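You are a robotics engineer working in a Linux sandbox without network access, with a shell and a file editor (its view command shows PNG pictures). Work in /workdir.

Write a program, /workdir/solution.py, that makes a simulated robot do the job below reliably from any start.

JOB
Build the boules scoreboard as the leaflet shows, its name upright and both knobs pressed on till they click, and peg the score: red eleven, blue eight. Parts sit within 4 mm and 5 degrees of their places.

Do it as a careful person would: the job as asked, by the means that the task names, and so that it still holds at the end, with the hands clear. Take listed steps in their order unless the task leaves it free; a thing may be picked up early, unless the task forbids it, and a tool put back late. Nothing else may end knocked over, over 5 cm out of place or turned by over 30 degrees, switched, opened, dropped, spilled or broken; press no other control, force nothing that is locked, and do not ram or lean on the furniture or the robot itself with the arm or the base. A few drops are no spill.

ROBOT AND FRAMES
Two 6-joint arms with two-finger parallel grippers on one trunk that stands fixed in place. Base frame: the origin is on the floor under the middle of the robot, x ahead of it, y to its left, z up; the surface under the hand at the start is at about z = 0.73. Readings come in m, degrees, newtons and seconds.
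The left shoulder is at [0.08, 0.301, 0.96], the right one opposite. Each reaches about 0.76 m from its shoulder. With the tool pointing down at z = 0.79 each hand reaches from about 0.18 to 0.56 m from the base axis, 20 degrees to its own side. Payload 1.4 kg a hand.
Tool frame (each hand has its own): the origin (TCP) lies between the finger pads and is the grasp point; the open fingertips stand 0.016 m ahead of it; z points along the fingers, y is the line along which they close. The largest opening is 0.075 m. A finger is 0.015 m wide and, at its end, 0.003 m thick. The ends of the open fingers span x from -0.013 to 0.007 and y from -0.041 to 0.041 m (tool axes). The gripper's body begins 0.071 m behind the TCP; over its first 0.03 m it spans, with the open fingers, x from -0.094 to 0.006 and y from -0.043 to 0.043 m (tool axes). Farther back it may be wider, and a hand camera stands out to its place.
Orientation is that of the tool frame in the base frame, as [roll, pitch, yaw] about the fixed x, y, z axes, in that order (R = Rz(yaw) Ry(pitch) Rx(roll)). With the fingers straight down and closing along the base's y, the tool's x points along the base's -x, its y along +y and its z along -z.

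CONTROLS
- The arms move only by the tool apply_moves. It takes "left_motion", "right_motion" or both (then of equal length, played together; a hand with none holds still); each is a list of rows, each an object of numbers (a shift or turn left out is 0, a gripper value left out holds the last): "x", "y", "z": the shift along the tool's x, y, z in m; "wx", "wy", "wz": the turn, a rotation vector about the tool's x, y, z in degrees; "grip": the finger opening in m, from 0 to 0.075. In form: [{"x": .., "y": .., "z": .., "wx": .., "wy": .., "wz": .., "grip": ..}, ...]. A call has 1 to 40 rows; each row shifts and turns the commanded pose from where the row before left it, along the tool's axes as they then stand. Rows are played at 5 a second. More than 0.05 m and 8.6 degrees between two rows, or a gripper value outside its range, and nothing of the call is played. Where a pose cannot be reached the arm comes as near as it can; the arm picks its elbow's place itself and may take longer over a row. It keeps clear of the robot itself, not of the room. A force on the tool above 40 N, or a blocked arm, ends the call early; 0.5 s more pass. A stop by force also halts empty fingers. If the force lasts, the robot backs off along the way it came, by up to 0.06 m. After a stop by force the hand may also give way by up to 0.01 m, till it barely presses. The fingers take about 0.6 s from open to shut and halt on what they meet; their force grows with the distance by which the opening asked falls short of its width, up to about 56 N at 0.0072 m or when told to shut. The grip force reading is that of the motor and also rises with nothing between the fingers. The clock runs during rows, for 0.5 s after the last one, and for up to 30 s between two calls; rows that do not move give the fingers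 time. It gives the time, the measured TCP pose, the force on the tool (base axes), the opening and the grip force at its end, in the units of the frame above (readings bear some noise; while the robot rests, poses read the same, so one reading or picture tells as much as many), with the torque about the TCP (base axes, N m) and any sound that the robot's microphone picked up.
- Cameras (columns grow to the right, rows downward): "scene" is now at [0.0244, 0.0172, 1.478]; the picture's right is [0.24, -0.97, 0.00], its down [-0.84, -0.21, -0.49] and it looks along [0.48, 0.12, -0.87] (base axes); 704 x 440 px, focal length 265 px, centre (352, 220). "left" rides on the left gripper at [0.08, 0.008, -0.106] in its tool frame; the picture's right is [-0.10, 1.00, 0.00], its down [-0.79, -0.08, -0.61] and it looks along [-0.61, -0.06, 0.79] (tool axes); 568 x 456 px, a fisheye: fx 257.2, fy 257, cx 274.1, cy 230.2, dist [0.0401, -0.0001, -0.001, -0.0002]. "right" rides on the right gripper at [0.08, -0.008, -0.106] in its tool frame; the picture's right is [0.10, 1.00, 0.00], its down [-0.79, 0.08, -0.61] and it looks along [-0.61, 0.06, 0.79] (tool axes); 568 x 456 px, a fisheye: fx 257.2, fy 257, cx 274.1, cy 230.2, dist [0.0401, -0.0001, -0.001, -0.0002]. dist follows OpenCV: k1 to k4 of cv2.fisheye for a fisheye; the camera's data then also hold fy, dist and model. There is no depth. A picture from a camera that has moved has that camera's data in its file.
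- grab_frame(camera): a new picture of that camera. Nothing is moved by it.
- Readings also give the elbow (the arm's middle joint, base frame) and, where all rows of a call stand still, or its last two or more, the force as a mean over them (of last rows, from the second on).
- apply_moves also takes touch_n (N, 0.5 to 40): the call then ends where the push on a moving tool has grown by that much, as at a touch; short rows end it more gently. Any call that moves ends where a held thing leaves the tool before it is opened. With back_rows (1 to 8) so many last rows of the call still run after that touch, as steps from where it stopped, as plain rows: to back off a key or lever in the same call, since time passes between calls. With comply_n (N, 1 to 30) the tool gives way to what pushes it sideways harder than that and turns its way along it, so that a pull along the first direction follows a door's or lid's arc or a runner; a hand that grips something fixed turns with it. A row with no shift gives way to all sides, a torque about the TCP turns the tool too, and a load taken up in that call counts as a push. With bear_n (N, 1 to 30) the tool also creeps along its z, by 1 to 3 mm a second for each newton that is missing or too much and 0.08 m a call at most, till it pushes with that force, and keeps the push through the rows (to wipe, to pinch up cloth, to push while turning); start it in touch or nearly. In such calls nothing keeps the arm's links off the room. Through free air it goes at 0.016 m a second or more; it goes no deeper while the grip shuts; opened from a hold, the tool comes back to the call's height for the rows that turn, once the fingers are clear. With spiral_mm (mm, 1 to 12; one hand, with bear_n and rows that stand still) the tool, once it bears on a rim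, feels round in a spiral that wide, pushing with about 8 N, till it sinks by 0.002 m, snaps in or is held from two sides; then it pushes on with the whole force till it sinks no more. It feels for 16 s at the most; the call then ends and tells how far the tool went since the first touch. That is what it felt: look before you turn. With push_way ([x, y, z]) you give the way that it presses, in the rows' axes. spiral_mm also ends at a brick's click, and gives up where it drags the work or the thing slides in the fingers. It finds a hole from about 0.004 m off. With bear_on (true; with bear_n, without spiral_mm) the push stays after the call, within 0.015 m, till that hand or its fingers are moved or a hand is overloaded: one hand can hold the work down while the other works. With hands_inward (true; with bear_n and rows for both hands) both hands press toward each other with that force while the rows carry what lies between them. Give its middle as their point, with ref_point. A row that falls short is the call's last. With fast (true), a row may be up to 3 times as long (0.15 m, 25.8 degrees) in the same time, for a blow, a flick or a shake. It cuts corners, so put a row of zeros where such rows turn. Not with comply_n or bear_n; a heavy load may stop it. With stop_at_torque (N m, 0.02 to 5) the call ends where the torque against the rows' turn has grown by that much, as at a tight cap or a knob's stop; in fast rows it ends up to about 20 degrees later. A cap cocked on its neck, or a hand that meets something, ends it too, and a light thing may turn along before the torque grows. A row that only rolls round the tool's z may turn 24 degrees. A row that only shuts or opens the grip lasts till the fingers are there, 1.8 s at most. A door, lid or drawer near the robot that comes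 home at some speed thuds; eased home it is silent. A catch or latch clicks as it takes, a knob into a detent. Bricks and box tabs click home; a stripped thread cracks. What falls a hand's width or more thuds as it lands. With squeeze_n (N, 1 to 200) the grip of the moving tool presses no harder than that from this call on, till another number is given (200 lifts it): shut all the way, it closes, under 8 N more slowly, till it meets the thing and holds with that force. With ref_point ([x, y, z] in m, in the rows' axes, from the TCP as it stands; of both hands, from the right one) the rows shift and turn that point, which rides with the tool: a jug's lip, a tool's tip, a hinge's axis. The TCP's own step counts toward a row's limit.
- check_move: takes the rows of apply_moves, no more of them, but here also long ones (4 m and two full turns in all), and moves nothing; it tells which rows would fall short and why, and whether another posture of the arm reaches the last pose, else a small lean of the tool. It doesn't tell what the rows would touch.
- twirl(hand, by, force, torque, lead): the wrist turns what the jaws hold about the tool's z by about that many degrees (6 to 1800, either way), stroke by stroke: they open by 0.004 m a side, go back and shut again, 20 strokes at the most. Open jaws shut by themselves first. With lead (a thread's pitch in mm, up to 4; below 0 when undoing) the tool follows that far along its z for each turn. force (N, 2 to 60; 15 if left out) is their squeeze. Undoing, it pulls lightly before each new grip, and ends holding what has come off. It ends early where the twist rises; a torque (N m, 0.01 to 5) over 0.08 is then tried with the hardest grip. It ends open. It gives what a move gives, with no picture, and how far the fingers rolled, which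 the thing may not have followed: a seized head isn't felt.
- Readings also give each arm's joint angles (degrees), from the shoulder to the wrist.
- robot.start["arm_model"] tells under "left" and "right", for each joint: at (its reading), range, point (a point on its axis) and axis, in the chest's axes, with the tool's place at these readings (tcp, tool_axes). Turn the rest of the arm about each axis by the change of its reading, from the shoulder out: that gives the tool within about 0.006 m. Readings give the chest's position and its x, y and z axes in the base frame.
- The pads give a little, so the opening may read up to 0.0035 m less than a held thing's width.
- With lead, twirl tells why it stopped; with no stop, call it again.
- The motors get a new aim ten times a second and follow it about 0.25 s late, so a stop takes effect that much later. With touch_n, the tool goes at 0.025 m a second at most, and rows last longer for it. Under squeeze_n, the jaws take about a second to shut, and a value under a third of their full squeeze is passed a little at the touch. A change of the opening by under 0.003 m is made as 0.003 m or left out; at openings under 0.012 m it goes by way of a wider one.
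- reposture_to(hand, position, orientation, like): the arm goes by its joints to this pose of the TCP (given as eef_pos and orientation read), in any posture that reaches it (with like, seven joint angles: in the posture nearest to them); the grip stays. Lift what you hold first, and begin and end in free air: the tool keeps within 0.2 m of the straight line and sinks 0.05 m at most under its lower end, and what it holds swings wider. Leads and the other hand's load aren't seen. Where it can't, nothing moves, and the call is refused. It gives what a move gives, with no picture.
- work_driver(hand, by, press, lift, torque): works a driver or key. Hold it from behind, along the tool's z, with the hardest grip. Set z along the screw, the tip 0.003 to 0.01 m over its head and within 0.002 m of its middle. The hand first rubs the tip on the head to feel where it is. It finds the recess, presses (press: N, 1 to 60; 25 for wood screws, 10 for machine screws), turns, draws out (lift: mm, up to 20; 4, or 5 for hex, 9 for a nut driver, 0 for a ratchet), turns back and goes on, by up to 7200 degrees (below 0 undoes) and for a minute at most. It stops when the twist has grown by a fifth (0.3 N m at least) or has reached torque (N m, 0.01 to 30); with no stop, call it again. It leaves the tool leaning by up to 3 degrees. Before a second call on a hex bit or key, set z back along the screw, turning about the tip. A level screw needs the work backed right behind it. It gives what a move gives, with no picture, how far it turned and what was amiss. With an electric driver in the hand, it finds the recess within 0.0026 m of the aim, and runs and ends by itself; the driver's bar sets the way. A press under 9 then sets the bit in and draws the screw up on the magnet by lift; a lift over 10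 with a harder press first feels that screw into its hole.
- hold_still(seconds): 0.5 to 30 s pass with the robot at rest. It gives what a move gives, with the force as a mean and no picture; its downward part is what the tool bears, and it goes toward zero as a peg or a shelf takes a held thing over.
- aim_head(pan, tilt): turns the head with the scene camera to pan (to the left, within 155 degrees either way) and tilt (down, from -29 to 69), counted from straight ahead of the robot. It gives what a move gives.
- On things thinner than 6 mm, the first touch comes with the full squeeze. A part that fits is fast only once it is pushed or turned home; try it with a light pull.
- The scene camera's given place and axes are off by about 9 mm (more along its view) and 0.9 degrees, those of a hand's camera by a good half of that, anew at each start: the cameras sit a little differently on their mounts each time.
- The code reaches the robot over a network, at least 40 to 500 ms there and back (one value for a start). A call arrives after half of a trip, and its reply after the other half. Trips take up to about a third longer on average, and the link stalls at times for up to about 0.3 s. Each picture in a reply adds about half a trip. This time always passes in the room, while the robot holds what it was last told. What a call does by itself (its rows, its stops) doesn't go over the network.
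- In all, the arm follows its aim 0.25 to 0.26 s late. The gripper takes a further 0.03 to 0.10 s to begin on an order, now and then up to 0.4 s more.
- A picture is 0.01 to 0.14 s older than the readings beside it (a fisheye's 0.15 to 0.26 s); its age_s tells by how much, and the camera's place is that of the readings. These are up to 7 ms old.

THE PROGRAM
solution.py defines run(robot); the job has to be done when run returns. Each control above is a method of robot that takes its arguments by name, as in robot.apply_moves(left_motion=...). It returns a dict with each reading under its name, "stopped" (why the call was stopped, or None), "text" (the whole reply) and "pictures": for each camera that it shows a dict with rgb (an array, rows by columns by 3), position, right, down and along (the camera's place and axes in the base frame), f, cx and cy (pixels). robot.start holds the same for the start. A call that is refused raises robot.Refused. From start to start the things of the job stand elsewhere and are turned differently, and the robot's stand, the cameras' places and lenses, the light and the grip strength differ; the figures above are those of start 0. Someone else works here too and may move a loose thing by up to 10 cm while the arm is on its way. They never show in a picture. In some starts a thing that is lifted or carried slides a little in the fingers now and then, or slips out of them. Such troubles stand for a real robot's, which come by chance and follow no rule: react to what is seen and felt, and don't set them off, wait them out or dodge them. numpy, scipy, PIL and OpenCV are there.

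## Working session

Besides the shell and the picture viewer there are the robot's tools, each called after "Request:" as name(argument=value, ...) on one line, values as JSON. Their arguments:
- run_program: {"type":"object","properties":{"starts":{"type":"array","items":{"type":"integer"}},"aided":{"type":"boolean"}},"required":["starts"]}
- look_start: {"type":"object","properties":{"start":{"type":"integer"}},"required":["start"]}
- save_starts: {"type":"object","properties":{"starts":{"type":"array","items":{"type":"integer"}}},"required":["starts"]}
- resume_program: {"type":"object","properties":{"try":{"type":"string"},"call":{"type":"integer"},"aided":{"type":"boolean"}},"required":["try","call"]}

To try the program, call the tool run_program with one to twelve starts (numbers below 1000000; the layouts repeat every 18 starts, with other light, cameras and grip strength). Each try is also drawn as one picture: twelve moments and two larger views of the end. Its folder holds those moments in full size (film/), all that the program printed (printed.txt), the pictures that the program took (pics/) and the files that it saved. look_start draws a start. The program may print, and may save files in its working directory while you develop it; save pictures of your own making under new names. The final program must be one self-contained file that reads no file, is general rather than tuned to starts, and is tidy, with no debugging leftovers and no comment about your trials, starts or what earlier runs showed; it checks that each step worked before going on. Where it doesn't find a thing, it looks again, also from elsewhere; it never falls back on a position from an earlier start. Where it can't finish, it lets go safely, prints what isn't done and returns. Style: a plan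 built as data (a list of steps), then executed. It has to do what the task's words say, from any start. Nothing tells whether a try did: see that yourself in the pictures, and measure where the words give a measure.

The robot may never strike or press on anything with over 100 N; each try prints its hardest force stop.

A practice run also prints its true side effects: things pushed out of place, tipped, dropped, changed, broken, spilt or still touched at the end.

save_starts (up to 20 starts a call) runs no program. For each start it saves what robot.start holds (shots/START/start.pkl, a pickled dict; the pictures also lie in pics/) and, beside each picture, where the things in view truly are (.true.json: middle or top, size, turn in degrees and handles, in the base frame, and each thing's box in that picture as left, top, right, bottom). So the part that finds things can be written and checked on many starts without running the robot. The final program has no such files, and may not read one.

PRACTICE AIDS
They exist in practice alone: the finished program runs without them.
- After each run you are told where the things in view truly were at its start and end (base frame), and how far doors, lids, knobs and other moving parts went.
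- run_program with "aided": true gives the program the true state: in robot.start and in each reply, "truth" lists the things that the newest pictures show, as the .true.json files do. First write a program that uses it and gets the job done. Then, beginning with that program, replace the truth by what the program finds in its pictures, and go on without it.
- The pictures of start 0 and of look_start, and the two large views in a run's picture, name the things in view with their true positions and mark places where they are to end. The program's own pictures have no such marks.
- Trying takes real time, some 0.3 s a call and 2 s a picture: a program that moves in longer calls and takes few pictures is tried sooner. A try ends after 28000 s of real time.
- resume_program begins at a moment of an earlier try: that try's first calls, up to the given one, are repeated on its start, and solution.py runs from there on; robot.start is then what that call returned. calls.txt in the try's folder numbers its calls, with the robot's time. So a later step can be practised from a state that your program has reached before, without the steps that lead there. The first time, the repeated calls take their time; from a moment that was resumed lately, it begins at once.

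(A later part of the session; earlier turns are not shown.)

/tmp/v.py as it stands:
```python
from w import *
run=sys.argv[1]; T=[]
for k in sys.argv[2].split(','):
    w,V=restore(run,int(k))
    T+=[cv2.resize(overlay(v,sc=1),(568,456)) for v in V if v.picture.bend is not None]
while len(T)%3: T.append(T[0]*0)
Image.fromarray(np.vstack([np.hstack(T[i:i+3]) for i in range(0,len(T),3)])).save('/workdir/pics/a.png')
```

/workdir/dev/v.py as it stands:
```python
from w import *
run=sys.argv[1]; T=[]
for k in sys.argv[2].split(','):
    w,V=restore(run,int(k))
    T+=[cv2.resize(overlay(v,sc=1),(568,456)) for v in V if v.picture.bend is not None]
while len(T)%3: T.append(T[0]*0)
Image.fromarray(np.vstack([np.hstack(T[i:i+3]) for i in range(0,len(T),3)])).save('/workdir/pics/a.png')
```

```bash
cd /workdir; cat src/b_shapes.py
```

```text
# ---------------------------------------------------------------- the parts' models (millimetres)

MM = 0.001
CUES = ("crease", "hole", "dark", "steel", "white", "wood", "red", "blue", "yellow", "orange", "brown")


class Shape:
    """A thing's looks and bulk: edges to find in pictures, and convex solids. Built in millimetres."""

    def __init__(self):
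        self.solids, self.blocks, self.rods, self.balls = [], [], [], []
        self.edges = np.zeros((0, 17))

    def solid(self, vertices):
        vertices = np.asarray(vertices, float) * MM
        planes = ConvexHull(vertices).equations
        self.solids.append(planes[np.unique(planes.round(5), axis=0, return_index=True)[1]])
        self.blocks.append((vertices.min(0), vertices.max(0)))
        return self

    @property
    def middle(self):
        return np.mean(self.blocks[0], axis=0)

    def spheres(self):
        """Centres and radii of spheres that fill the blocks."""
        rows = []
        for low, high in self.blocks:
            radius = (high - low).min() / 2
            counts = np.ceil((high - low - 2 * radius) / max(1.6 * radius, 0.012) - 1e-6).astype(int) + 1
            centres = grid(*[np.linspace(a + radius, b - radius, n) for a, b, n in zip(low, high, counts)])
            rows.append(np.column_stack(centres + [np.full(counts.prod(), radius)]))
        return np.vstack(rows)

    def _edge(self, points, along, out, face, other, cue):
        columns = [np.broadcast_to(np.asarray(v, float), points.shape) for v in (along, out, face, other)]
        labels = np.tile([CUES.index(cue), norm(points[1] - points[0]) * MM], (len(points), 1))
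        self.edges = np.vstack([self.edges, np.hstack([points * MM, labels] + columns)])

    def line(self, a, b, out, face, other, cue, gap=4):
        """A straight edge between two faces; out points away from the stuff that cue names."""
        a, b = np.asarray(a, float), np.asarray(b, float)
        points = np.linspace(a, b, max(3, round(norm(b - a) / gap)) + 2)[1:-1]
        self._edge(points, unit(b - a), out, face, other, cue)
        return self

    def box(self, low, high, cue=None, skip=()):
        """skip names the faces, like "-z", whose edges don't show."""
        ends = np.array([low, high], float)
        for u, i, j in itertools.product(range(3), (0, 1), (0, 1)):
            v = (u + 1) % 3
            if cue and "-+"[i] + "xyz"[u] not in skip and "-+"[j] + "xyz"[v] not in skip:
                a, b = ends.copy()
                a[u] = b[u] = ends[i, u]
                a[v] = b[v] = ends[j, v]
                one, two = np.eye(3)[u] * (2 * i - 1), np.eye(3)[v] * (2 * j - 1)
                self.line(a, b, one + two, one, two, cue)
        return self.solid(corners(low, high))

    def patch(self, centre, u, v, cue, gap=2):
        """A rectangle with the half sides u and v, in the face that looks along u x v."""
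        face = unit(np.cross(u, v))
        for out, along in ((u, v), (-u, v), (v, u), (-v, u)):
            self.line(centre + out - along, centre + out + along, out, face, face, cue, gap)
        return self

    def hole(self, centre, face, radius, count):
        rim = circle(face, count)
        self._edge(centre + radius * rim, np.cross(face, rim), rim, face, face, "hole")
        return self

    def rod(self, x, y, low, high, radius, cue, rims=()):
        """An upright cylinder; rims lists the ends (-1, 1) that show."""
        self.rods.append((np.array([x, y, low]) * MM, np.array([x, y, high]) * MM, radius * MM, CUES.index(cue)))
        ring = circle(Z, 24)
        for end in rims:
            centre = np.array([x, y, high if end > 0 else low])
            self._edge(centre + radius * ring, np.cross(Z, ring), ring + end * Z, end * Z, ring, cue)
        return self.solid(np.vstack([radius * circle(Z, 12) + (x, y, z) for z in (low, high)]))

    def ball(self, z, radius, cue):
        self.balls.append((z * MM * Z, radius * MM, CUES.index(cue)))
        return self.solid(np.vstack([radius * (math.cos(a) * circle(Z, 8) + math.sin(a) * Z) + z * Z
                                     for a in (-1.3, -0.65, 0, 0.65, 1.3)]))

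    def outline(self, eye):
        """The edge points that face an eye, as rows of place, cue, spacing, direction and outward way."""
        E = self.edges.copy()
        view = unit(eye - E[:, :3])
        facing = np.sort([(view * E[:, 11:14]).sum(1), (view * E[:, 14:17]).sum(1)], axis=0)
        flat = (E[:, 11:14] * E[:, 14:17]).sum(1) > 0.99
        E[(facing[0] > 0) & ~flat, 3] = CUES.index("crease")
        rows = [E[np.where(flat | (facing[0] > 0), facing[0] > 0.15, facing[1] > 0), :11]]
        for a, b, radius, cue in self.rods:
            off = (eye - a) * (1, 1, 0)
            c = min(radius / max(norm(off), 1e-6), 1.0)
            line = np.linspace(a, b, max(3, round(norm(b - a) / 0.002)) + 2)[1:-1]
            for side in (-1, 1) if c < 0.9 else ():
                out = c * unit(off) + side * math.sqrt(1 - c * c) * np.cross(Z, unit(off))
                rows.append(np.hstack([line + radius * out, np.tile(np.r_[cue, 0.002, Z, out], (len(line), 1))]))
        for centre, radius, cue in self.balls:
            view, c = unit(eye - centre), min(radius / norm(eye - centre), 0.99)
            ring = circle(view, 48)
            out = c * view + math.sqrt(1 - c * c) * ring
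            rows.append(np.hstack([centre + radius * out, np.tile([cue, radius / 8], (48, 1)), np.cross(view, ring), out]))
        return np.vstack(rows)

    def hides(self, eye, points, grow):
        """Which points lie in or behind the solids, grown by so much, as seen from the eye."""
        hidden = np.zeros(len(points), bool)
        for planes in self.solids:
            start = planes[:, :3] @ eye + planes[:, 3] - grow
            if start.max() > 0:
                slope = (points - eye) @ planes[:, :3].T + 1e-12
                t = -start / slope
                hidden |= np.where(slope < 0, t, 0).max(1) < np.where(slope >= 0, t, 1).min(1).clip(0, 1)
        return hidden


FOOT_TOP, HOLDER_TOP, POST_HEIGHT, BAR_HEIGHT, TENON = 25.6, 22.0, 165.0, 24.0, 18.0
SIDE = {"red": -1, "blue": 1}
CHALK_HOLE, RING = (25.0, -26.0), (-25.0, -26.0)


def mortise(colour):
    return np.array([65.0 * SIDE[colour], 22.0, FOOT_TOP])


def score_hole(points):
    """Even scores run up a post's left side and odd ones up its right."""
    return np.array([10.0 if points % 2 else -10.0, -9.0, 16.0 + 21.0 * (points // 2)])


def foot_shape():
    """It stands on z = 0 with its front to -y; so do the other parts."""
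    shape = Shape().box((-110, -52, 0), (110, 52, FOOT_TOP), "wood")
    for colour in SIDE:
        shape.patch(mortise(colour), 16.5 * X, 6.3 * Y, "hole")
    return shape.hole(np.r_[CHALK_HOLE, FOOT_TOP], Z, 6.4, 20).rod(*RING, FOOT_TOP, 31, 15, "crease", (1,))


def post_shape(colour):
    left, right = sorted((20 * SIDE[colour], -26 * SIDE[colour]))
    shape = Shape().box((left, -9, 0), (right, 9, POST_HEIGHT), colour)
    for points in range(14):
        shape.hole(score_hole(points), -Y, 2.7, 8)
    return shape.box((-16, -6, -TENON), (16, 6, 0), "wood", ("+z",)).rod(0, 0, POST_HEIGHT, POST_HEIGHT + 34, 4, "wood")


def bar_shape():
    shape = Shape().box((-95, -12, 0), (95, 12, BAR_HEIGHT), "wood")
    for x in (-65, 65):
        shape.hole(np.array([x, 0, BAR_HEIGHT]), Z, 4.4, 16).hole(x * X, -Z, 4.4, 16)
    return shape


NAME = [[(-37, -4), (-37, 4), (-33, 4), (-32, 2), (-33, -0.5), (-37, -0.5)], [(-22.5, 4), (-28, 4), (-28, -4), (-22.5, -4)],
        [(-28, 0), (-24.5, 0)], [(-25.5, 6.5), (-24.5, 7.5)], [(-20, 4), (-13, 4)], [(-16.5, 4), (-16.5, -4)],
        [(-11, -4), (-7.5, 4), (-4.5, -4)], [(0, -4), (0, 4), (6, -4), (6, 4)],
        [(13.5, -5), (10.5, -3), (9.5, 0), (11, 3.5), (13.5, 4.5), (16.5, 3.5), (17.5, 0), (16.5, -3), (13.5, -5), (17.5, -7), (20, -6.5)],
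        [(21.5, 4), (21.5, -2.5), (24.5, -4.5), (27, -2.5), (27, 4)], [(38, 4), (32.5, 4), (32.5, -4), (38, -4)], [(32.5, 0), (36, 0)]]


def strokes(image, blur):
    """What stands out as thin lines in an image."""
    image = cv2.GaussianBlur(image, (0, 0), blur)
    return image - cv2.GaussianBlur(image, (0, 0), 4)


def lettering():
    """The name in the middle of both faces of the bar, two pixels to a millimetre."""
    lines = [np.int32(np.array(line) * (2, -2) + (82, 17)) for line in NAME]
    return strokes(cv2.polylines(np.zeros((35, 165), np.float32), lines, False, 1.0), 2)


def leaflet_shape():
    """A panel that leans back from its lower edge; its brown plan view stands out."""
    up = np.array([0, math.sin(math.radians(28)), math.cos(math.radians(28))])
    plan = 101.5 * X + 50 * up
    shape = Shape().patch(153 * up, 210 * X, 149 * up, "white", 12).patch(plan, 72.5 * X, 34 * up, "wood", 4)
    shape.solid([plan + x * X + h * up + y * Y for x in (-72.5, 72.5) for h in (-34, 34) for y in (0, 5)])
    for k in range(8):
        shape.solid([x * X + (37.7 * k + h) * up + y * Y for x in (-210, 210) for h in (0, 37.7) for y in (0, 170 - 22 * k)])
    return shape


@dataclass
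class Grip:
    pose: np.ndarray         # the tool's, in the thing's frame
    width: float
    cost: float


def pinches(width, points, closing, ahead, tilts, pads, cost):
    """Grips that close along an axis, tilted about it from ahead, with a point at a place (x, z) on the pads."""
    grips = []
    for point, tilt, (x, z), side in itertools.product(points, tilts, pads, (1, -1)):
        way = turn(closing, tilt)[:3, :3] @ ahead
        pose = frame([np.cross(side * closing, way), side * closing, way], np.array(point) * MM) @ shift(-x * MM, 0, -z * MM)
        grips.append(Grip(pose, width * MM, cost(point, tilt) + 0.1 * (z - pads[0][1])))
    return grips


def resting(shape, *turns):
    """The shape, turned in these ways, with its middle over the origin and its lowest point on z = 0."""
    poses = []
    for T in turns:
        T = T @ move(-shape.middle)
        lowest = min(apply(T, corners(*block))[:, 2].min() for block in shape.blocks)
        poses.append(shift(z=-lowest) @ T)
    return poses


@dataclass(eq=False)
class Kind:
    """What is known of a kind of thing beforehand."""
    shape: Shape
    cue: str                 # the stuff that it is sought by
    rests: list              # how it can lie on the table, the usual way first
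    twins: np.ndarray        # turns that leave it the same
    grips: list = ()
    squeeze: float = 50.0
    weight: float = 0.1
    spare: float = 0.008     # between it and each open finger
    contrast: float = 1.0    # how well its edges show
    lookalikes: list = ()    # turns that don't leave it the same, but nearly all of its outline


SAME, HALVES, ROUND = turn(Z, [0]), turn(Z, [0, 180]), turn(Z, np.arange(0, 360, 15))
UPRIGHT, LYING = np.eye(4), turn(X, -90)


def make_kinds():
    foot, bar, holder = foot_shape(), bar_shape(), Shape().box((-110, -25, 0), (110, 25, HOLDER_TOP), "brown")
    slate, leaflet = Shape().box((-43.5, -3, 0), (43.5, 3, 160), "dark"), leaflet_shape()
    jack, chalk = Shape().ball(0, 15, "orange"), Shape().rod(0, 0, 0, 60, 6, "white", (-1, 1))
    knob = Shape().ball(19, 15, "steel").rod(0, 0, 0, 10, 12.5, "steel", (-1,))
    peg = Shape().rod(0, 0, -15.7, 0, 7.2, "yellow", (-1, 1)).rod(0, 0, -17.3, -15.7, 5.6, "yellow", (-1,)).rod(0, 0, 0, 16, 2.5, "wood", (1,))
    walls = [pinches(2 * half, [(x, y, FOOT_TOP) for x in (-65, 65)], Y, -Z, span(30, 5), [(-4, -0.5)], lambda p, t: abs(t) / 12)
             for y, half in ((40.1, 11.9), (-18.1, 33.9))]
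    rolls = turn(X, [0, 90, 180, 270])
    kinds = {
        "foot": Kind(foot, "wood", resting(foot, UPRIGHT), SAME, walls[0] + walls[1], 200, 4.8, 0.0035),
        "bar": Kind(bar, "wood", resting(bar, *rolls), HALVES,
                    pinches(24, [(x, 0, 12) for x in span(30, 15)], Y, -Z, span(60, 10), [(0, 4), (0, 8)], lambda p, t: abs(p[0]) / 30)
                    + [grip for closing, ahead in ((Z, Y), (Y, Z))
                       for grip in pinches(24, [(0, 0, 12)], closing, ahead, span(60, 10), [(0, 15)], lambda p, t: abs(t) / 30)],
                    200, 0.8, lookalikes=move(bar.middle) @ rolls[1:] @ move(-bar.middle)),
        "holder": Kind(holder, "brown", resting(holder, UPRIGHT), SAME),
        "leaflet": Kind(leaflet, "wood", resting(leaflet, UPRIGHT), SAME),
        "slate": Kind(slate, "dark", resting(slate, LYING, UPRIGHT), HALVES,
                      pinches(6, [(x, 0, z) for x in span(24, 12) for z in (146, 153)], Y, -Z, span(80, 5), [(0, 3)],
                              lambda p, t: abs(p[0]) / 30 + (p[2] - 146) / 20), 200, 2.2),
        "jack": Kind(jack, "orange", resting(jack, UPRIGHT), (ROUND[:, None] @ turn(X, span(60, 15))).reshape(-1, 4, 4),
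                     pinches(30, [(0, 0, 0)], X, -Z, [0], [(0, 4), (0, 8)], lambda p, t: 0), 25),
        "chalk": Kind(chalk, "white", resting(chalk, LYING, UPRIGHT), ROUND,
                      pinches(12, [(0, 0, 44), (0, 0, 52)], X, -Z, np.arange(0, 121, 10), [(0, 4), (0, 9), (2, 11.5)],
                              lambda p, t: (p[2] - 44) / 20)
                      + pinches(60, [(0, 0, 30)], Z, Y, span(40, 10), [(1, 9)], lambda p, t: 3), 35),
        "knob": Kind(knob, "steel", resting(knob, UPRIGHT, turn(X, -82)), ROUND,
                     pinches(30, [(0, 0, 19)], X, -Z, np.r_[0:41:10, 46, 52, 60:101:10], [(-1, 2), (0, 7)], lambda p, t: t / 60)
                     + pinches(34, [(0, 0, 17)], Z, Y, span(30, 15), [(0, 4)], lambda p, t: 2)
                     + pinches(37, [(1, 0, 16)], unit(X - Z), Y, span(30, 15), [(0, 4)], lambda p, t: 4)
                     + pinches(37, [(-1, 0, 16)], unit(X + Z), Y, span(30, 15), [(0, 4)], lambda p, t: 4),
                     200, 0.6, contrast=0.92),
        "peg": Kind(peg, "yellow", resting(peg, LYING, UPRIGHT), ROUND,
                    pinches(14, [(0, 0, -12), (0, 0, -9)], X, Z, np.arange(40, 131, 5), [(1, 9), (2, 11), (3, 12)], lambda p, t: t / 60)
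                    + pinches(14, [(0, 0, -9)], X, Z, (50, 52.5, 55, 125, 127.5, 130), [(-3, 12.5)], lambda p, t: 4)
                    + pinches(33.5, [(0, 0, -0.75)], Z, Y, span(40, 10), [(1, 8)], lambda p, t: 2)
                    + pinches(33.5, [(0, 0, -0.75)], Z, Y, (-40, -35, 35, 40), [(-2, 10)], lambda p, t: 4),
                    40, contrast=0.87, lookalikes=[shift(z=-0.0165) @ turn(X, 180)]),
    }
    for colour in SIDE:
        post = post_shape(colour)
        kinds[colour] = Kind(post, colour, resting(post, *(LYING @ turn(Z, [0, 180, 90, -90]))), SAME,
                             pinches(46, [(-3 * SIDE[colour], 0, z) for z in range(30, 141, 15)], X, Y, np.arange(-70, 41, 5),
                                     [(0, 4), (0, 8)], lambda p, t: abs(p[2] - 70) / 60), 200, 0.95)
    return kinds


KINDS = make_kinds()
PARTS = {"foot": "foot", "red post": "red", "blue post": "blue", "holder": "holder", "name bar": "bar", "slate": "slate",
         "leaflet": "leaflet", "jack": "jack", "chalk": "chalk", "first knob": "knob", "second knob": "knob",
         "first peg": "peg", "second peg": "peg"}
IN_HOLDER = {"slate": (-55, 0, 6), "chalk": (32, 0, 6), "jack": (86, 0, 37)}


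# ---------------------------------------------------------------- the robot's model

OPEN = 0.075
CAMERA_MOUNTS = {"left": twist(np.r_[0.0795, 0.0078, -0.1068, np.radians([-28.5, -31.4, 91.7])]),
                 "right": twist(np.r_[0.0795, -0.0076, -0.1059, np.radians([-30.6, -27.75, 81.05])])}
JAW_OUTLINE = [
    [(-42.7, -37.5, -39.1), (-16.3, -37.5, -0.8), (-3.7, -37.5, 13.2), (5.6, -37.5, 13.4)],
    [(7.2, -39.6, 13.5), (8, -44.2, -14.3), (7.9, -61.8, -55.9), (7.2, -62.5, -63.5), (-21.4, -63, -63.3)],
    [(7.2, 37.5, 14.1), (-3.9, 37.5, 13.9), (-16.7, 37.5, 0.6), (-28, 37.5, -17.3)],
    [(-25.3, 59.4, -70.5), (6.2, 61.2, -69.1), (4.7, 62.2, -51.8), (7.2, 59.6, -49.1), (7.4, 44.5, -13.8), (7.3, 39.9, 12.3)],
    [(7.4, 26.4, -65.2), (8.2, 5, -65.7)],
    [(-41, -30.2, -98.6), (-39.3, -29.1, -89.2)],
    [(-31.7, 27.3, -91.2), (-30.9, 27.7, -99.4)],
]
FINGER_PROFILE = [(14, -5, 3), (6, -12, 5), (-4, -20, 7), (-15, -27, 10), (-29, -37, 16), (-45, -48, 22), (-61, -62, 26)]
PALM = Shape().box((-94, -43, -105), (8, 43, -64)).rod(-44, 0, -215, -105, 31, "dark").box((-14, -22, -135), (101, 22, -110))
FINGERS = {side: Shape().solid([(x, side * y, z) for z, far, thick in FINGER_PROFILE + [(-70, -62, 25)]
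                                for x, y in ((far, 0), (8, 0), (8, thick - 1), (0.4 * far, thick - 1))]) for side in (-1, 1)}
TRUNK = Shape().box((-70, -450, 815), (165, 450, 892)).box((-60, -45, 892), (40, 45, 1330))
LIMB, WRIST = Shape().box((-20, -42, -42), (280, 42, 42)), Shape().box((-30, -35, -35), (100, 35, 95))


def jaw_shape(hand):
    """The open jaws' outline as their own camera sees it; the right hand mirrors the left."""
    shape, mirror = Shape(), 1 if hand == "left" else -1
    for line in JAW_OUTLINE:
        line = np.array(line) * (1, mirror, 1)
        for a, b in zip(line, line[1:]):
            view = unit(CAMERA_MOUNTS[hand][:3, 3] / MM - a)
            shape.line(a, b, mirror * np.cross(b - a, view), view, view, "dark", 2.5)
    return shape
```

```bash
cd /workdir; cat src/h_job.py
```

```text
# ---------------------------------------------------------------- the job

# Looks over the table: how far each arm is turned outward, and how far the hands lean.
SURVEY = [((35, 5), 28), ((-5, -30), 28), ((-35, 10), 0), ((10, -35), 0), ((70, 35), 25), ((35, -5), 5)]


def seat_pose(things, name):
    """Where a part belongs, going by the parts that it goes into."""
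    seat = SEATS[name]
    poses = [things[base].pose @ inv(SEATS[base].pose) @ seat.pose for base in seat.bases]
    if len(poses) == 1:
        return poses[0]
    left, right = (apply(pose, tip + seat.depth * Z) for pose, tip in zip(poses, seat.tips))
    x, z = unit(right - left), unit(sum(poses)[:3, 2])
    return frame([x, np.cross(z, x), z], (left + right) / 2 - seat.depth * z)


def nearest_twin(kind, pose, other):
    """Of the turns that leave a thing the same, the one that takes its pose nearest to another."""
    return kind.twins[np.argmin(apart(pose @ kind.twins, other)[1])]


def misfit(things, body):
    """How far a part is out of its seat, and how far off its line."""
    seat, home = SEATS[body.name], seat_pose(things, body.name)
    tip, way = np.mean(seat.tips, 0), np.array(seat.way)
    offset = apply(inv(home) @ body.pose @ inv(nearest_twin(body.kind, home, body.pose)), tip) - tip
    return -offset @ way, norm(np.cross(offset, way))


def engaged(things, body):
    """Whether a part is at least a little way into its seat."""
    if body.name == "foot":
        return False
    out, aside = misfit(things, body)
    return -0.02 < out < SEATS[body.name].depth - 0.001 and aside < 0.008


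class Fitting:
    """A held part on the way into its seat, where it is to be let go so far short."""

    def __init__(self, things, arm, twin, short):
        self.things, self.arm, self.twin, self.short = things, arm, twin, short
        self.body, self.seat = arm.load, SEATS[arm.load.name]
        if engaged(things, self.body):
            self.twin = nearest_twin(self.body.kind, self.home, self.body.pose)

    @property
    def home(self):
        return seat_pose(self.things, self.body.name)

    @property
    def way(self):
        return self.home[:3, :3] @ self.seat.way

    @property
    def tip(self):
        """In the tool's frame."""
        return apply(self.body.rel @ inv(self.twin), np.mean(self.seat.tips, 0))

    @property
    def out(self):
        """How far the part has still to go."""
        return (apply(self.aim(0.0), self.tip) - apply(self.arm.tool.pose, self.tip)) @ self.way

    def aim(self, out):
        """The tool's pose with the part in line with its seat and so far out of it."""
        return move(-out * self.way) @ self.home @ self.twin @ inv(self.body.rel)


class Job(Mover):
    """What the plan's steps do, and how they are checked."""

    def __init__(self, world):
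        super().__init__(world)
        self.things, self.table = world.things, None
        self.placed, self.doubted = set(), set()
        self.surveyed = self.inspected = False

    # ------------------------------------------------------------ checks

    def is_surveyed(self):
        return self.surveyed

    def has_site(self):
        return self.table is not None

    def knows_all(self):
        return all(body.known for body in self.things.values())

    def has_room(self):
        return self.has_site() and (any(arm.load for arm in self.world.arms) or not self.obstacles())

    def is_placed(self, name):
        if name != "foot" or not self.has_site():
            return name in self.placed
        distance, degrees = apart(self.things[name].pose, self.table.site)
        return self.things[name].parent is None and distance < 0.02 and degrees < 8

    def is_inspected(self):
        return self.inspected

    def obstacles(self):
        """Loose parts that lie on the board's site or can still be got from behind it, but for the one whose turn it is."""
        table, turns = self.table, [name for name in SEATS if not self.is_placed(name)]
        return [body for body in table.loose() if [body.name] != turns[:1]
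                and (table.in_the_way(body, table.site) or body in table.shut_in and table.can_take(body, self.world.known()))]

    # ------------------------------------------------------------ finding things

    def look(self, *cameras, target=None):
        """New pictures; loose things that aren't where they were are sought in them, the target most readily."""
        world, views = self.world, self.world.look(*cameras)
        for body in world.known():
            if body.parent is None and sum(map(world.merit, world.family(body))) < (0 if target and target.rides_on(body) else -1.2):
                world.search(body, views, (*body.centre[:2], 0.16))
        if target and target.parent is None:
            world.turns_out_otherwise(target, views)
        if any(body.seated for body in world.known()):
            self.table.site = self.things["foot"].pose
        return views

    def survey(self):
        """Looks over the table with the arms out of the way, then from the hands; what no hand saw clearly counts as not found."""
        world, sure = self.world, set()
        loose = [body for name, body in self.things.items() if name not in IN_HOLDER]
        for arm in world.arms:
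            self.travel(arm, arm.polar(-arm.chain.side * heading(arm.tool.pose[:3, 3] - arm.chain.base), 0.2, 0.99, 10))
            self.park(arm)
        views = self.look("scene")
        for body in loose:
            world.search(body, views)
        for k, (outwards, lean) in enumerate(SURVEY):
            for arm, outward in sorted(zip(world.arms, outwards), key=lambda pair: -pair[1]):
                self.travel(arm, arm.polar(outward, 0.28, 1.02, lean, 20 * (-1) ** (k + 1)))
            views = self.look(*HANDS)
            sure = {body for body in loose if body.known and world.merit(body) > (-0.5 if body in sure else CLEARLY)}
            for body in set(loose) - sure:
                self.lose(body, tumbled=False)
            sure |= {body for body in loose if body not in sure and world.search(body, views) and world.merit(body) > CLEARLY}
            if k >= 2 and len(sure) == len(loose):
                break
        for body in set(loose) - sure:
            self.lose(body, tumbled=False)
        self.surveyed = True

    def choose_site(self):
        self.table = Table(self.world)
        self.table.choose_site()

    def lose(self, body, tumbled=True):
        body.tumbled |= tumbled
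        for member in self.world.family(body):
            if member.known and self.surveyed:
                self.ghosts.append(Ghost(member.shape, member.pose))
            member.known = False
            self.placed.discard(member.name)

    def watch(self, place, width):
        """Pictures of a stretch of table round a place, from both free hands and from the head."""
        across = place + self.random.normal(size=3)
        for arm in self.world.arms:
            if not arm.load and not self.observe(arm, place + np.outer((-0.5, 0.5), width * Y), across):
                self.park(arm)
            across = arm.camera.pose[:3, 3]
        return self.look(*HANDS, "scene")

    def find(self):
        """Looks for a lost thing where it was last, and then farther and farther from there."""
        body = next(body for body in self.things.values() if not body.known)
        last = np.r_[body.centre[:2], TABLE]
        x, y = grid((0.3, 0.52), np.arange(-0.4, 0.7, 0.2))
        places = [body.centre, last] + sorted(np.c_[x, y, np.full(len(x), TABLE)], key=lambda place: norm(place - last))
        for k, place in enumerate(places):
            if self.recognise(body, self.watch(place, 0.24 if k else 0.08)):
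                if body.parent or norm(body.centre - place) < 0.03:
                    return
                # What was seen off to one side has to bear a close look.
                self.lose(body, tumbled=False)
                if self.recognise(body, self.watch(body.centre, 0.04)):
                    return
        raise Trouble("can't find the " + body.name)

    def recognise(self, body, views):
        """Whether the pictures show a lost thing in the holder, in its seat or lying loose."""
        world, holder = self.world, self.things["holder"]
        if body.name in IN_HOLDER:
            pose = holder.pose @ move(np.array(IN_HOLDER[body.name]) * MM)
            if apart(pose, body.pose)[0] < 0.25 and world.spot(body, views, holder, [pose], spread(1.5, 2)):
                return True
        bases = SEATS[body.name].bases if body.name in SEATS else ()
        if bases and all(map(self.is_placed, bases)) and misfit(self.things, body)[1] < 0.04 and self.spot_seated(body, views):
            return True
        return world.search(body, views)

    def spot_seated(self, body, views):
        """Whether the pictures show a part in its seat, however deep."""
        seat, home = SEATS[body.name], seat_pose(self.things, body.name)
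        poses = [home @ move(-out * np.array(seat.way)) for out in np.arange(0, min(seat.depth, 0.06), 0.006)]
        return self.world.spot(body, views, self.things[seat.bases[0]], poses, spread((0.6, 0.6, 3), 1))

    # ------------------------------------------------------------ taking and leaving

    def take(self, body, leg):
        """Takes a part up, or only grips it if it is in its seat; where it has been moved, nothing is taken."""
        arm, planned, lifts = leg.arm, body.pose @ leg.twin, not body.seated
        opening = leg.grip.width + 2 * body.kind.spare
        self.park(self.other(arm))
        self.fingers(arm, opening)
        self.travel(arm, arm.angles(planned @ leg.grip.pose @ shift(z=-STANDOFF)))
        for back, tolerance in ((0.028, 0.004), (0.018, 0.0015)):
            self.look(arm.hand, target=body)
            self.check_place(arm, body)
            pose = body.pose @ nearest_twin(body.kind, body.pose, planned)
            distance, degrees = apart(pose, planned)
            if distance > 0.02 or degrees > 12:
                return
            tool = pose @ leg.grip.pose
            self.settle(arm, tool @ shift(z=-back), tolerance, tool[:3, 2])
        self.doubted.discard(body)
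        self.approach(arm, tool, 0.0013)
        if apart(tool, arm.tool.pose)[0] > 0.007:
            self.back_off(arm)
            raise Trouble("something stops the fingers before the " + body.name)
        if self.fingers(arm, 0.0, squeeze_n=body.kind.squeeze)["stopped"]:
            self.fingers(arm, 0.0, squeeze_n=min(body.kind.squeeze, 7))
            self.fingers(arm, 0.0, squeeze_n=body.kind.squeeze)
        if not -0.005 < arm.gap - leg.grip.width < 0.003:
            self.fingers(arm, max(opening, arm.gap + 0.008))
            self.lose(body)
            self.back_off(arm)
            raise Trouble("missed the " + body.name)
        # The pads centre the thing and square it up.
        held = leg.grip.pose @ twist(untwist(inv(tool) @ arm.tool.pose) * (1, 0, 1, 0, 1, 0))
        body.settle(arm.tool, inv(held), in_pads(held, 1.5, 2) + spread(0.3, 0.8))
        arm.load, arm.burden, arm.grip = body, body.kind.weight, held
        # Held chalk looks much like a strip of the table, so pictures of it only count once it has missed its hole.
        body.trusted = body.name == "chalk"
        if lifts:
            self.approach(arm, shift(z=LIFT) @ arm.tool.pose, 0.007)
        self.look_at_load(arm, arm.hand)

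    def check_place(self, arm, body):
        """A part that doesn't show where it is thought to be is sought from elsewhere before the fingers go there."""
        if self.world.merit(body) < 0 and body not in self.doubted:
            self.doubted.add(body)
            holder = self.things["holder"]
            gone = body.parent is holder and sum(map(self.world.merit, self.world.family(holder))) < 0
            self.lose(holder if gone else body, tumbled=False)
            self.back_off(arm)
            raise Trouble("the " + body.name + " isn't where it was")

    def look_at_load(self, arm, *cameras, moved=True):
        """New pictures of a held part, which may have slid in the fingers if it has been moved."""
        self.check_load(arm)
        if moved and not arm.load.trusted:
            arm.load.loosen(in_pads(inv(arm.load.rel), 1.5, 1.5))
        views = self.look(*cameras, target=self.things["foot"])
        self.check_load(arm)
        if moved and self.world.turns_out_otherwise(arm.load, views):
            raise Trouble("the " + arm.load.name + " is the wrong way round")

    def check_load(self, arm):
        body = arm.load
        if arm.gap < min(grip.width for grip in body.kind.grips) / 3:
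            arm.load, arm.burden, body.known = None, 0.0, False
            self.world.lay(body, body.pose, LOOSE)
            self.lose(body)
            raise Trouble("the " + body.name + " slipped out")

    def release(self, arm):
        """Opens the fingers and draws them back."""
        body, arm.load = arm.load, None
        self.fingers(arm, arm.gap + 2 * body.kind.spare)
        self.back_off(arm)

    def put(self, arm, pose):
        """Lays the held thing down on the table in a pose."""
        body = arm.load
        self.park(self.other(arm))
        self.travel(arm, arm.angles(shift(z=LIFT) @ pose @ arm.hold))
        self.look_at_load(arm, arm.hand)
        self.settle(arm, shift(z=0.018) @ pose @ arm.hold, 0.003, Z)
        self.approach(arm, shift(z=-0.001) @ pose @ arm.hold, 0.0025)
        self.relax(arm)
        body.tumbled &= bool(body.failures)
        if body.name == "slate":
            body.settle(self.things["holder"], inv(self.things["holder"].pose) @ pose, spread(1.5, 1))
        else:
            self.world.lay(body, self.world.at_rest(body), LAID)
        self.release(arm)
        self.look(arm.hand, target=body)

    def set_down(self, arm):
        """Leaves a held part in its seat if it is part way in, the slate in its holder, and others on a free spot."""
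        body, holder = arm.load, self.things["holder"]
        if engaged(self.things, body):
            return self.leave(Fitting(self.things, arm, None, 0.0))
        try:
            if body.name == "slate":
                slot = Stop(body.kind, holder.pose @ move(np.array(IN_HOLDER["slate"]) * MM))
                leg = Transfer(self.world.arms, body, set(self.world.known()) - {holder}).anywhere([slot])
            else:
                leg = self.next_leg(body, aside=True)[1]
        except NoGrip:
            # It is lowered to the table as it hangs from the hand.
            spheres, tool, body.tumbled = self.space(arm).spheres, hand_axes(lean=15), True
            tool = shift(z=0.002 - (apply(tool, spheres[:, :3])[:, 2] - spheres[:, 3]).min()) @ tool
            leg = Transfer(self.world.arms, body, self.world.known()).anywhere(self.table.spots(body, [tool @ inv(arm.hold)]))
        self.put(arm, leg.stop.poses[leg.choice])

    # ------------------------------------------------------------ putting together

    def insert(self, fitting):
        across, clicks = fitting.arm.camera.pose[:3, 3], self.world.clicks
        for _ in range(3):
            if not engaged(self.things, fitting.body):
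                across = self.line_up(fitting, across)
            if (self.enter(fitting) and not self.wedged(fitting)) or not self.withdraw(fitting):
                break
            fitting.body.trusted = False
        else:
            fitting.body.tumbled = True
            raise Trouble("the " + fitting.body.name + " won't go in")
        try:
            if fitting.seat.clicks and fitting.out < 0.006:
                self.press(fitting)
        finally:
            if self.world.clicks > clicks and fitting.seat.clicks:
                self.placed.add(fitting.body.name)
            self.leave(fitting)
        if not self.verify(fitting.body):
            raise Trouble("the " + fitting.body.name + " isn't home")

    def line_up(self, fitting, across):
        """Holds a part just before its seat, watched by the other hand across a line of sight; where that one looked from."""
        arm, seat, watcher, home = fitting.arm, fitting.seat, self.other(fitting.arm), fitting.home
        if apart(arm.tool.pose, fitting.aim(seat.depth + 0.01))[0] > 0.02:
            self.park(watcher)
            self.travel(arm, arm.angles(fitting.aim(seat.depth + 0.02)))
            across = arm.camera.pose[:3, 3]
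        swept = [(shape, move(fitting.way * deeper) @ T) for shape, T in arm.solids() for deeper in (0.02, fitting.out)]
        self.observe(watcher, apply(home, np.array(seat.tips)) - seat.depth * fitting.way, across, swept)
        for first, above, tolerance in ((True, 0.01, 0.003), (False, 0.007, 0.0013)):
            self.look_at_load(arm, *HANDS, moved=first)
            if apart(home, fitting.home)[0] > 0.02:
                raise Trouble("the board has moved")
            self.settle(arm, fitting.aim(seat.depth + above), tolerance, fitting.way, fitting.tip)
        self.glide(arm, fitting.aim(seat.depth - 0.002), 0.05)
        return watcher.camera.pose[:3, 3]

    def enter(self, fitting):
        """Feels a part into its seat; whether it went in far enough to be let go."""
        arm, seat, stalls, stirs, least = fitting.arm, fitting.seat, 0, 0, fitting.out
        while stalls < 4 and stirs < 15:
            out = fitting.out
            inside = seat.depth - out
            if misfit(self.things, fitting.body)[1] > 0.009:
                return False
            if out < fitting.short + (0.003 if stalls > 1 or fitting.short else 0.002 if stalls else 0.0015):
                if not fitting.short and not seat.clicks:
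                    self.bed(fitting)
                return True
            if inside > 0.003 and not stalls:
                self.glide(arm, fitting.aim(max(out - min(2 * inside, 0.02), fitting.short - 0.003)), 0.1)
            else:
                radius, stirs = 0.001 if inside > 0.003 else 0.002 + 0.001 * stalls, stirs + 1
                force = min(seat.touch, seat.swing / arm.swing(fitting.way, fitting.tip)) * (1 + stalls / 2)
                self.stir(arm, fitting.aim(out), fitting.tip, fitting.way, force, radius, seat.sway)
            stalls, least = 0 if fitting.out < least - 0.001 else stalls + 1, min(least, fitting.out)
            if stirs % 4 == 3:
                self.look_at_load(arm, *HANDS, moved=False)
                stirs, least = stirs + 1, fitting.out
        return engaged(self.things, fitting.body) and fitting.out < max(*seat.slides, min(seat.depth / 2, 0.015))

    def wedged(self, fitting):
        """Whether the slate runs beside a groove, which shows in the posts being forced apart."""
        if fitting.body.name != "slate":
            return False
        self.look_at_load(fitting.arm, *HANDS, moved=False)
        return angle(*(self.things[name].pose[:3, 2] for name in fitting.seat.bases)) > 2.8

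    def bed(self, fitting):
        """Bears on a part till it goes no deeper."""
        for _ in range(4):
            out = fitting.out
            self.stir(fitting.arm, fitting.aim(out), fitting.tip, fitting.way, 1.7 * fitting.seat.touch, 0.0005, fitting.seat.sway)
            if fitting.out > out - 0.001:
                break

    def withdraw(self, fitting):
        """Works a part back out of its seat; whether it came free."""
        arm, seat, stalls = fitting.arm, fitting.seat, 0
        while stalls < 4 and fitting.out < seat.depth + 0.005:
            out = fitting.out
            back = move(-0.012 * fitting.way) @ (fitting.aim(out) if engaged(self.things, fitting.body) else arm.tool.pose)
            self.glide(arm, back, 0.1)
            if fitting.out < out + 0.004:
                self.stir(arm, fitting.aim(fitting.out), fitting.tip, fitting.way, -seat.touch, 0.001, seat.sway)
            stalls += fitting.out < out + 0.004
        return stalls < 4

    def press(self, fitting):
        """Presses ever harder till it clicks, as long as something holds against it."""
        arm, q, clicks = fitting.arm, fitting.arm.angles(fitting.aim(0.0)), self.world.clicks
        rest = arm.orders([q], rubs=False)[0]
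        for force in np.arange(6, min(arm.strength(q) + 3, 36), 2.5):
            if self.world.clicks == clicks and fitting.out > -0.005 - 0.0004 * force:
                self.play(arm, np.linspace(arm.order, rest + arm.strain(q, force * fitting.way, fitting.tip), 4)[1:])

    def leave(self, fitting):
        """Lets go of a part in its seat."""
        body, base = fitting.body, self.things[fitting.seat.bases[0]]
        if not fitting.short:
            self.relax(fitting.arm, 0.5 * fitting.seat.touch * fitting.way)
        out = fitting.out if fitting.out > fitting.short + 0.004 else 0.0
        depth = 0.4 if body.name in self.placed else 3.0
        body.settle(base, inv(base.pose) @ move(-out * fitting.way) @ fitting.home, spread((0.5, 0.5, depth), 0.8))
        self.release(fitting.arm)

    def evidence(self, body):
        """How clearly the newest pictures showed a part all the way in its seat."""
        out, aside = misfit(self.things, body)
        return self.world.merit(body) if out < 0.003 and aside < 0.004 else -CLEARLY

    def verify(self, body):
        """Looks whether a part is home, from other sides if need be; a knob is home once it has clicked."""
        base, seen, evidence = self.things[SEATS[body.name].bases[0]], False, 0.0
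        for arm in (None, *self.world.arms):
            if arm:
                self.observe(arm, np.array([body.centre]), self.other(arm).camera.pose[:3, 3], thing=body)
            views = self.look(*HANDS)
            if SEATS[body.name].clicks:
                return body.name in self.placed
            if self.world.merit(body) > 0 or self.spot_seated(body, views):
                seen, evidence = True, max(evidence + self.evidence(body), 0.0)
                if evidence > CLEARLY:
                    body.settle(base, inv(base.pose) @ seat_pose(self.things, body.name), spread(0.4, 0.6))
                    self.placed.add(body.name)
                    return True
        self.placed.discard(body.name)
        if not seen:
            self.lose(body)
        return False

    # ------------------------------------------------------------ whole steps

    def next_leg(self, body, aside):
        """The goal of a part's way and its next leg; a part that is only put aside goes where it will be handy."""
        name, site = body.name, self.table.site
        goal = seat_stop(name, site @ SEATS[name].pose if aside or name == "foot" else seat_pose(self.things, name))
        if body.parent is None:
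            self.world.lay(body, self.world.at_rest(body), LAID)
        transfer = Transfer(self.world.arms, body, self.world.known())
        if name == "name bar" and body.pose[2, 2] < 0.7:
            return goal, transfer.anywhere(self.table.tipping_spots(transfer))
        if not aside:
            return goal, transfer.plan(goal, lambda: [] if body.seated or engaged(self.things, body) else self.table.spots(body))
        goal.things, spots = self.table.standing(name, site), self.table.spots(body)
        for spot in spots:
            spot.things = transfer.things + self.table.board(body)
        try:
            return goal, transfer.plan(goal, lambda: spots, direct=False)
        except NoGrip:
            return goal, transfer.anywhere(self.table.spots(body))

    def bring(self, name, aside=False):
        """Takes a part to its place, or only out of the way; one that is still in the hand is taken anew if it can be."""
        body, self.inspected, self.ghosts = self.things[name], False, []
        self.table.seed += 1
        for arm in self.world.arms:
            arm.wariness *= bool(body.failures)
            if arm.load and not arm.load.name == name == "slate":
                self.set_down(arm)
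        if body.seated and not body.failures and self.verify(body):
            return
        for _ in range(10):
            if not body.known:
                raise Trouble("lost the " + name)
            goal, leg = self.next_leg(body, aside)
            try:
                if leg.arm.load is not body:
                    self.take(body, leg)
                elif leg.stop is goal and name != "foot":
                    return self.insert(Fitting(self.things, leg.arm, goal.twins[leg.choice], goal.slides[leg.choice]))
                else:
                    self.put(leg.arm, leg.stop.poses[leg.choice])
                    if aside or leg.stop is goal:
                        return
            except Trouble:
                body.failures.append((leg.arm, leg.grip.pose))
                raise
        raise Trouble("too many regrasps")

    def place(self, name, aside=False):
        """Brings a part to its place; where no grip does, a thing that lies close by is moved, and it is looked at anew."""
        try:
            self.bring(name, aside)
        except NoGrip:
            body = self.things[name]
            for arm in self.world.arms:
                if arm.load:
                    self.set_down(arm)
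            near = [other for other in self.table.loose() if other is not body and self.world.crowded(body, body.pose, 0.05, [other])]
            if near:
                self.bring(near[self.random.integers(len(near))].name, aside=True)
            if body.parent is None:
                self.lose(body, tumbled=False)
            raise

    def clear_site(self):
        for body in self.random.permutation(self.obstacles()):
            self.table.shut_in.discard(body)
            self.place(body.name, aside=True)

    def inspect(self):
        """Looks at the whole board from its front."""
        points = apply(self.things["foot"].pose, [(-0.08, -0.03, 0.02), (0.08, 0.0, 0.2)])
        for arm in self.world.arms:
            self.park(arm)
        for arm in self.world.arms:
            self.observe(arm, points, apply(self.things["foot"].pose, X))
        self.look(*HANDS, "scene")
        unsure = [self.things[name] for name in SEATS if name != "foot" and self.evidence(self.things[name]) < CLEARLY]
        self.inspected = all([self.verify(body) for body in unsure])

    def stand_down(self):
        """Lets go of whatever is held, and draws the hands back."""
        for arm, _ in itertools.product(self.world.arms, range(3)):
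            try:
                if arm.load:
                    self.check_load(arm)
                    self.set_down(arm)
                self.park(arm)
            except Trouble as trouble:
                print("while letting go:", trouble)
```

```bash
cd /workdir; sed -n 383,470p runs/023_start140/trace.txt | cut -c1-230
```

```text
 715 1453 2014     verify chalk
 718 1454 2018      look left,right foot 57 rpos 90 bpos 69 leaf 78 chal 87 chalk off [ 0.16  0.11 -0.73] rot [0.84 0.2  0.  ]
 718 1454 2018  place jack
 718 1454 2018   bring jack False
 718 1454 2018    take jack left grip [0. 0. 8.] z[ 0.  0. -1.]
 719 1458 2020     fingers 46.0 -> 45.9 force 0
 723 1469 2028     look left hold 91 leaf 87 jack 76
 725 1475 2031     settle 2 miss [3.2 1.9 1.1] deg 0.49 trim [ 0.3  0.   0.   0.1  0.1 -0.1]
 727 1477 2033     look left hold 96 jack 73
 733 1493 2042     settle 6 miss [-0.7  0.1 -0.8] deg 0.32 trim [ 0.2  0.3 -0.7  0.1  0.1 -0.1]
 735 1495 2043     glide miss [ 1.8 -0.9 -0.1] deg 0.5 
 737 1497 2044     glide miss [ 1.7 -0.3  1.3] deg 0.2 
 739 1499 2045     glide miss [ 0.8 -0.7  0.6] deg 0.2 
 740 1501 2046     fingers 0.0 -> 29.4 force 22
 742 1504 2049     glide miss [ -6.2   5.6 -15.3] deg 2.3 
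 744 1506 2051     glide miss [-3.3  4.  -5.5] deg 1.5 
 746 1508 2053     glide miss [-1.   0.5 -0.5] deg 0.4 
 748 1509 2058      search holder False 
 748 1509 2058     look left hold 2 jack 50 
 748 1509 2058    insert jack short 0 strength 14
 754 1536 2088     observe right   
 757 1538 2094     look left,right foot 51 rpos 93 bpos 54 jack 77 chal 9 jack off [-4.09 -8.53 32.52] rot [ -1.95 -11.39 -18.31]
 763 1555 2125     settle 6 miss [-7.9  4.2 15. ] deg 2.58 trim [ 2.6  1.8  0.3 -3.   2.9  1. ]
 766 1557 2132     look left,right foot 42 rpos 87 bpos 72 jack 77 chal 9 jack off [-4.24 -8.43 30.75] rot [ -1.18 -12.05 -18.18]
 772 1574 2167     settle 6 miss [-4.7  3.7 17.2] deg 3.06 trim [ 4.8  3.5  1.5 -6.   5.9  1.8]
 774 1581 2182     glide miss [ 17.9 -11.8  -7.9] deg 2.7 tip [ 8.1 20.5 -5.7] rot [ 2.2  1.  -1.2]
 774 1581 2182     enter jack short 0 strength 14
 774 1581 2182     withdraw jack short 0 strength 14
 776 1584 2189      glide miss [  1.3  -1.8 -11.5] deg 1.3 tip [ 9.2 22.1 -5.2] rot [ 1.9  2.3 -1.4]
 778 1590 2205      stir -0.8N r1 tip [ 8.3 21.6 -6.4] rot [ 2.8  1.7 -2. ]
 780 1592 2212      glide miss [  0.5  -1.  -11.1] deg 1.1 tip [ 8.9 22.3 -5.4] rot [ 2.7  2.8 -2.1]
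 782 1599 2227      stir -0.8N r1 tip [ 8.3 22.2 -5.7] rot [ 2.8  1.6 -2.1]
 784 1602 2234      glide miss [  0.3  -0.8 -11.5] deg 0.9 tip [ 8.8 22.7 -5.2] rot [ 2.6  2.5 -2.1]
 786 1608 2250      stir -0.8N r1 tip [ 7.9 22.4 -5.7] rot [ 2.9  1.7 -2.1]
 788 1610 2258      glide miss [  0.5  -1.1 -11.6] deg 1.1 tip [ 8.6 23.1 -5.3] rot [ 2.6  2.7 -2.1]
 790 1617 2274      stir -0.8N r1 tip [ 7.9 22.4 -6.3] rot [ 2.5  1.4 -2. ]
 792 1619 2279     relax tip [ 8.6 23.2 -6.6] rot [ 2.7  1.5 -2.1]
 792 1619 2279     release left
 793 1620 2283      fingers 44.6 -> 44.8 force 1
 795 1624 2292      glide miss [ 24.7 -20.3 -28.8] deg 4.4 
 795 1624 2292     verify jack
 798 1625 2303       search foot True [524.23 496.83]
 798 1625 2303      look left,right foot 53 rpos 92 bpos 90 jack 9 chal 33! jack off [ 0.  0. -0.] rot [-0. -0. -0.]
 798 1625 2303      spot jack False
 798 1625 2303      observe left   thing=jack
 805 1644 2330       search holder False 
 805 1644 2330      look left,right foot 48 rpos 89 bpos 89 hold 1 nbar 90 leaf 79 jack 5 chal 72 fkno 85 jack off [ 0.  0. -0.] rot [ 0.  0. -0.]
 805 1644 2330      spot jack False
 805 1644 2330      observe right   thing=jack
 808 1648 2334       search holder False 
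 808 1648 2334      look left,right foot 48 rpos 89 bpos 87 hold 2 nbar 90 slat 51 leaf 78 jack 4 chal 72 fkno 84 jack off [ 0.  0. -0.] rot [ 0.  0. -0.]
 808 1648 2334      spot jack False
 808 1648 2334      lose jack
 808 1648 2334     ! insert Trouble("the jack isn't home")
 808 1648 2334    ! bring Trouble("the jack isn't home")
 808 1648 2334   ! place Trouble("the jack isn't home")
 808 1648 2334  find
 808 1648 2334   observe left  
 810 1655 2338   observe right  
 818 1676 2355    search holder False 
 818 1676 2355   look left,right,scene foot 26!/19/30 rpos 95/60/54 bpos 80/91/55 hold 2 nbar 90/82/85 slat 55/81 leaf 88/81 chal 2/64/76 fkno 79/71/66 skno 83/89
 818 1676 2355   spot jack False
 818 1676 2356   search jack True [422.1 603.7]
 818 1676 2356   lose jack tumbled=False
 818 1676 2356   observe left  
 820 1690 2365   observe right  
 828 1710 2383    search holder False 
 828 1710 2383   look left,right,scene foot 66/66 rpos 76/53 bpos 64 hold 0 nbar 71 slat 6/51 leaf 81 chal 40 fkno 64 skno 84 fpeg 79 speg 74
 828 1710 2384   search jack True [424.89 608.37]
 828 1710 2384  place jack
 828 1710 2384   bring jack False
 828 1710 2384    take jack left grip [0. 0. 8.] z[ 0.  0. -1.]
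 829 1716 2386     fingers 46.0 -> 44.6 force 0
 833 1722 2392     look left foot 28 rpos 78 bpos 74 slat 25 jack 92 chal 76
 835 1728 2395     settle 2 miss [-0.7 -0.5 -3.8] deg 0.70 trim [ 0.1 -0.6  0.4 -0.3  0.1 -0. ]
 837 1729 2398     look left foot 36 rpos 74 slat 9 jack 92 chal 67
 843 1744 2406     settle 6 miss [0.3 1.2 0.9] deg 0.34 trim [ 0.2 -0.6  0.   0.   0.2 -0. ]
 845 1746 2408     glide miss [0.7 0.4 0.6] deg 0.2 
 846 1748 2409     fingers 0.0 -> 28.9 force 23
 848 1751 2412     glide miss [ 0.9  0.6 -1.5] deg 0.1 tip [-66.9 -87.4   3.7] rot [-32.   -6.4  79.6]
 850 1752 2415     look left foot 40 rpos 81 slat 18 jack 90 chal 66 jack off [-72.08 -83.04   1.72] rot [-4.78 10.07  8.03]
 850 1752 2415    insert jack short 0 strength 12
 852 1762 2424     observe right   
 855 1763 2434     look left,right foot 33 rpos 51 bpos 83 slat 1 leaf 78 jack 34 chal 40 jack off [-4.9   3.37 28.55] rot [-0.66 13.06  8.13]
 857 1770 2446     settle 2 miss [ 0.5  1.5 -1. ] deg 0.43 trim [ 0.1 -0.3  0.1  0.4 -0.1 -0.2]
 860 1772 2451      search foot False 
 860 1772 2451     look left,right foot 30 rpos 19 bpos 63 leaf 50 jack 27 chal 33 jack off [-1.04  0.07 12.54] rot [-1.54 12.81  7.74]
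 860 1772 2451     settle 0 miss [0.2 1.  1.5] deg 0.34 trim [ 0.1 -0.3  0.1  0.4 -0.1 -0.2]
```

```bash
cd /workdir/dev; python v.py 023_start140 727,748,757,766; echo; cat c.py | head -40
```

```text
"""c.py half run:k:name ... tiles of plain/overlay crops (run = start number in the newest batch unless NNN_K)"""
from w import *
half=int(sys.argv[1]); T=[]; S=int(os.environ.get('S',240))
def runname(r):
    if '_' in r: a,b=r.split('_'); return '%03d_start%s'%(int(a),b)
    return os.path.basename(sorted(glob.glob('/workdir/runs/*_start%s'%r))[-1])
for a in sys.argv[2:]:
    r,ks,name=a.split(':'); run=runname(r)
    name=[n for n in PARTS if (n[0]+n.split()[-1][:3] if ' ' in n else n[:4])==name or n==name][0]
    for k in ks.split(','):
        w,V=restore(run,int(k)); b=w.things[name]
        for v in V:
            if v.picture.bend is None and not os.environ.get('SCENE'): continue
            if not v.picture.shows(v.pixels(np.array([b.centre])))[0]: continue
            ims=[cv2.resize(zoom(v,b.centre,half,S/2/half,l),(S,S)) for l in (False,True)]
            cv2.putText(ims[0],r+':'+k,(3,14),0,0.5,(255,0,255),1); T.append(np.hstack(ims))
n=int(os.environ.get('N',4))
while len(T)%n and len(T)>n: T.append(T[0]*0)
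Image.fromarray(np.vstack([np.hstack(T[i:i+n]) for i in range(0,len(T),n)])).save('/workdir/pics/a.png')
```

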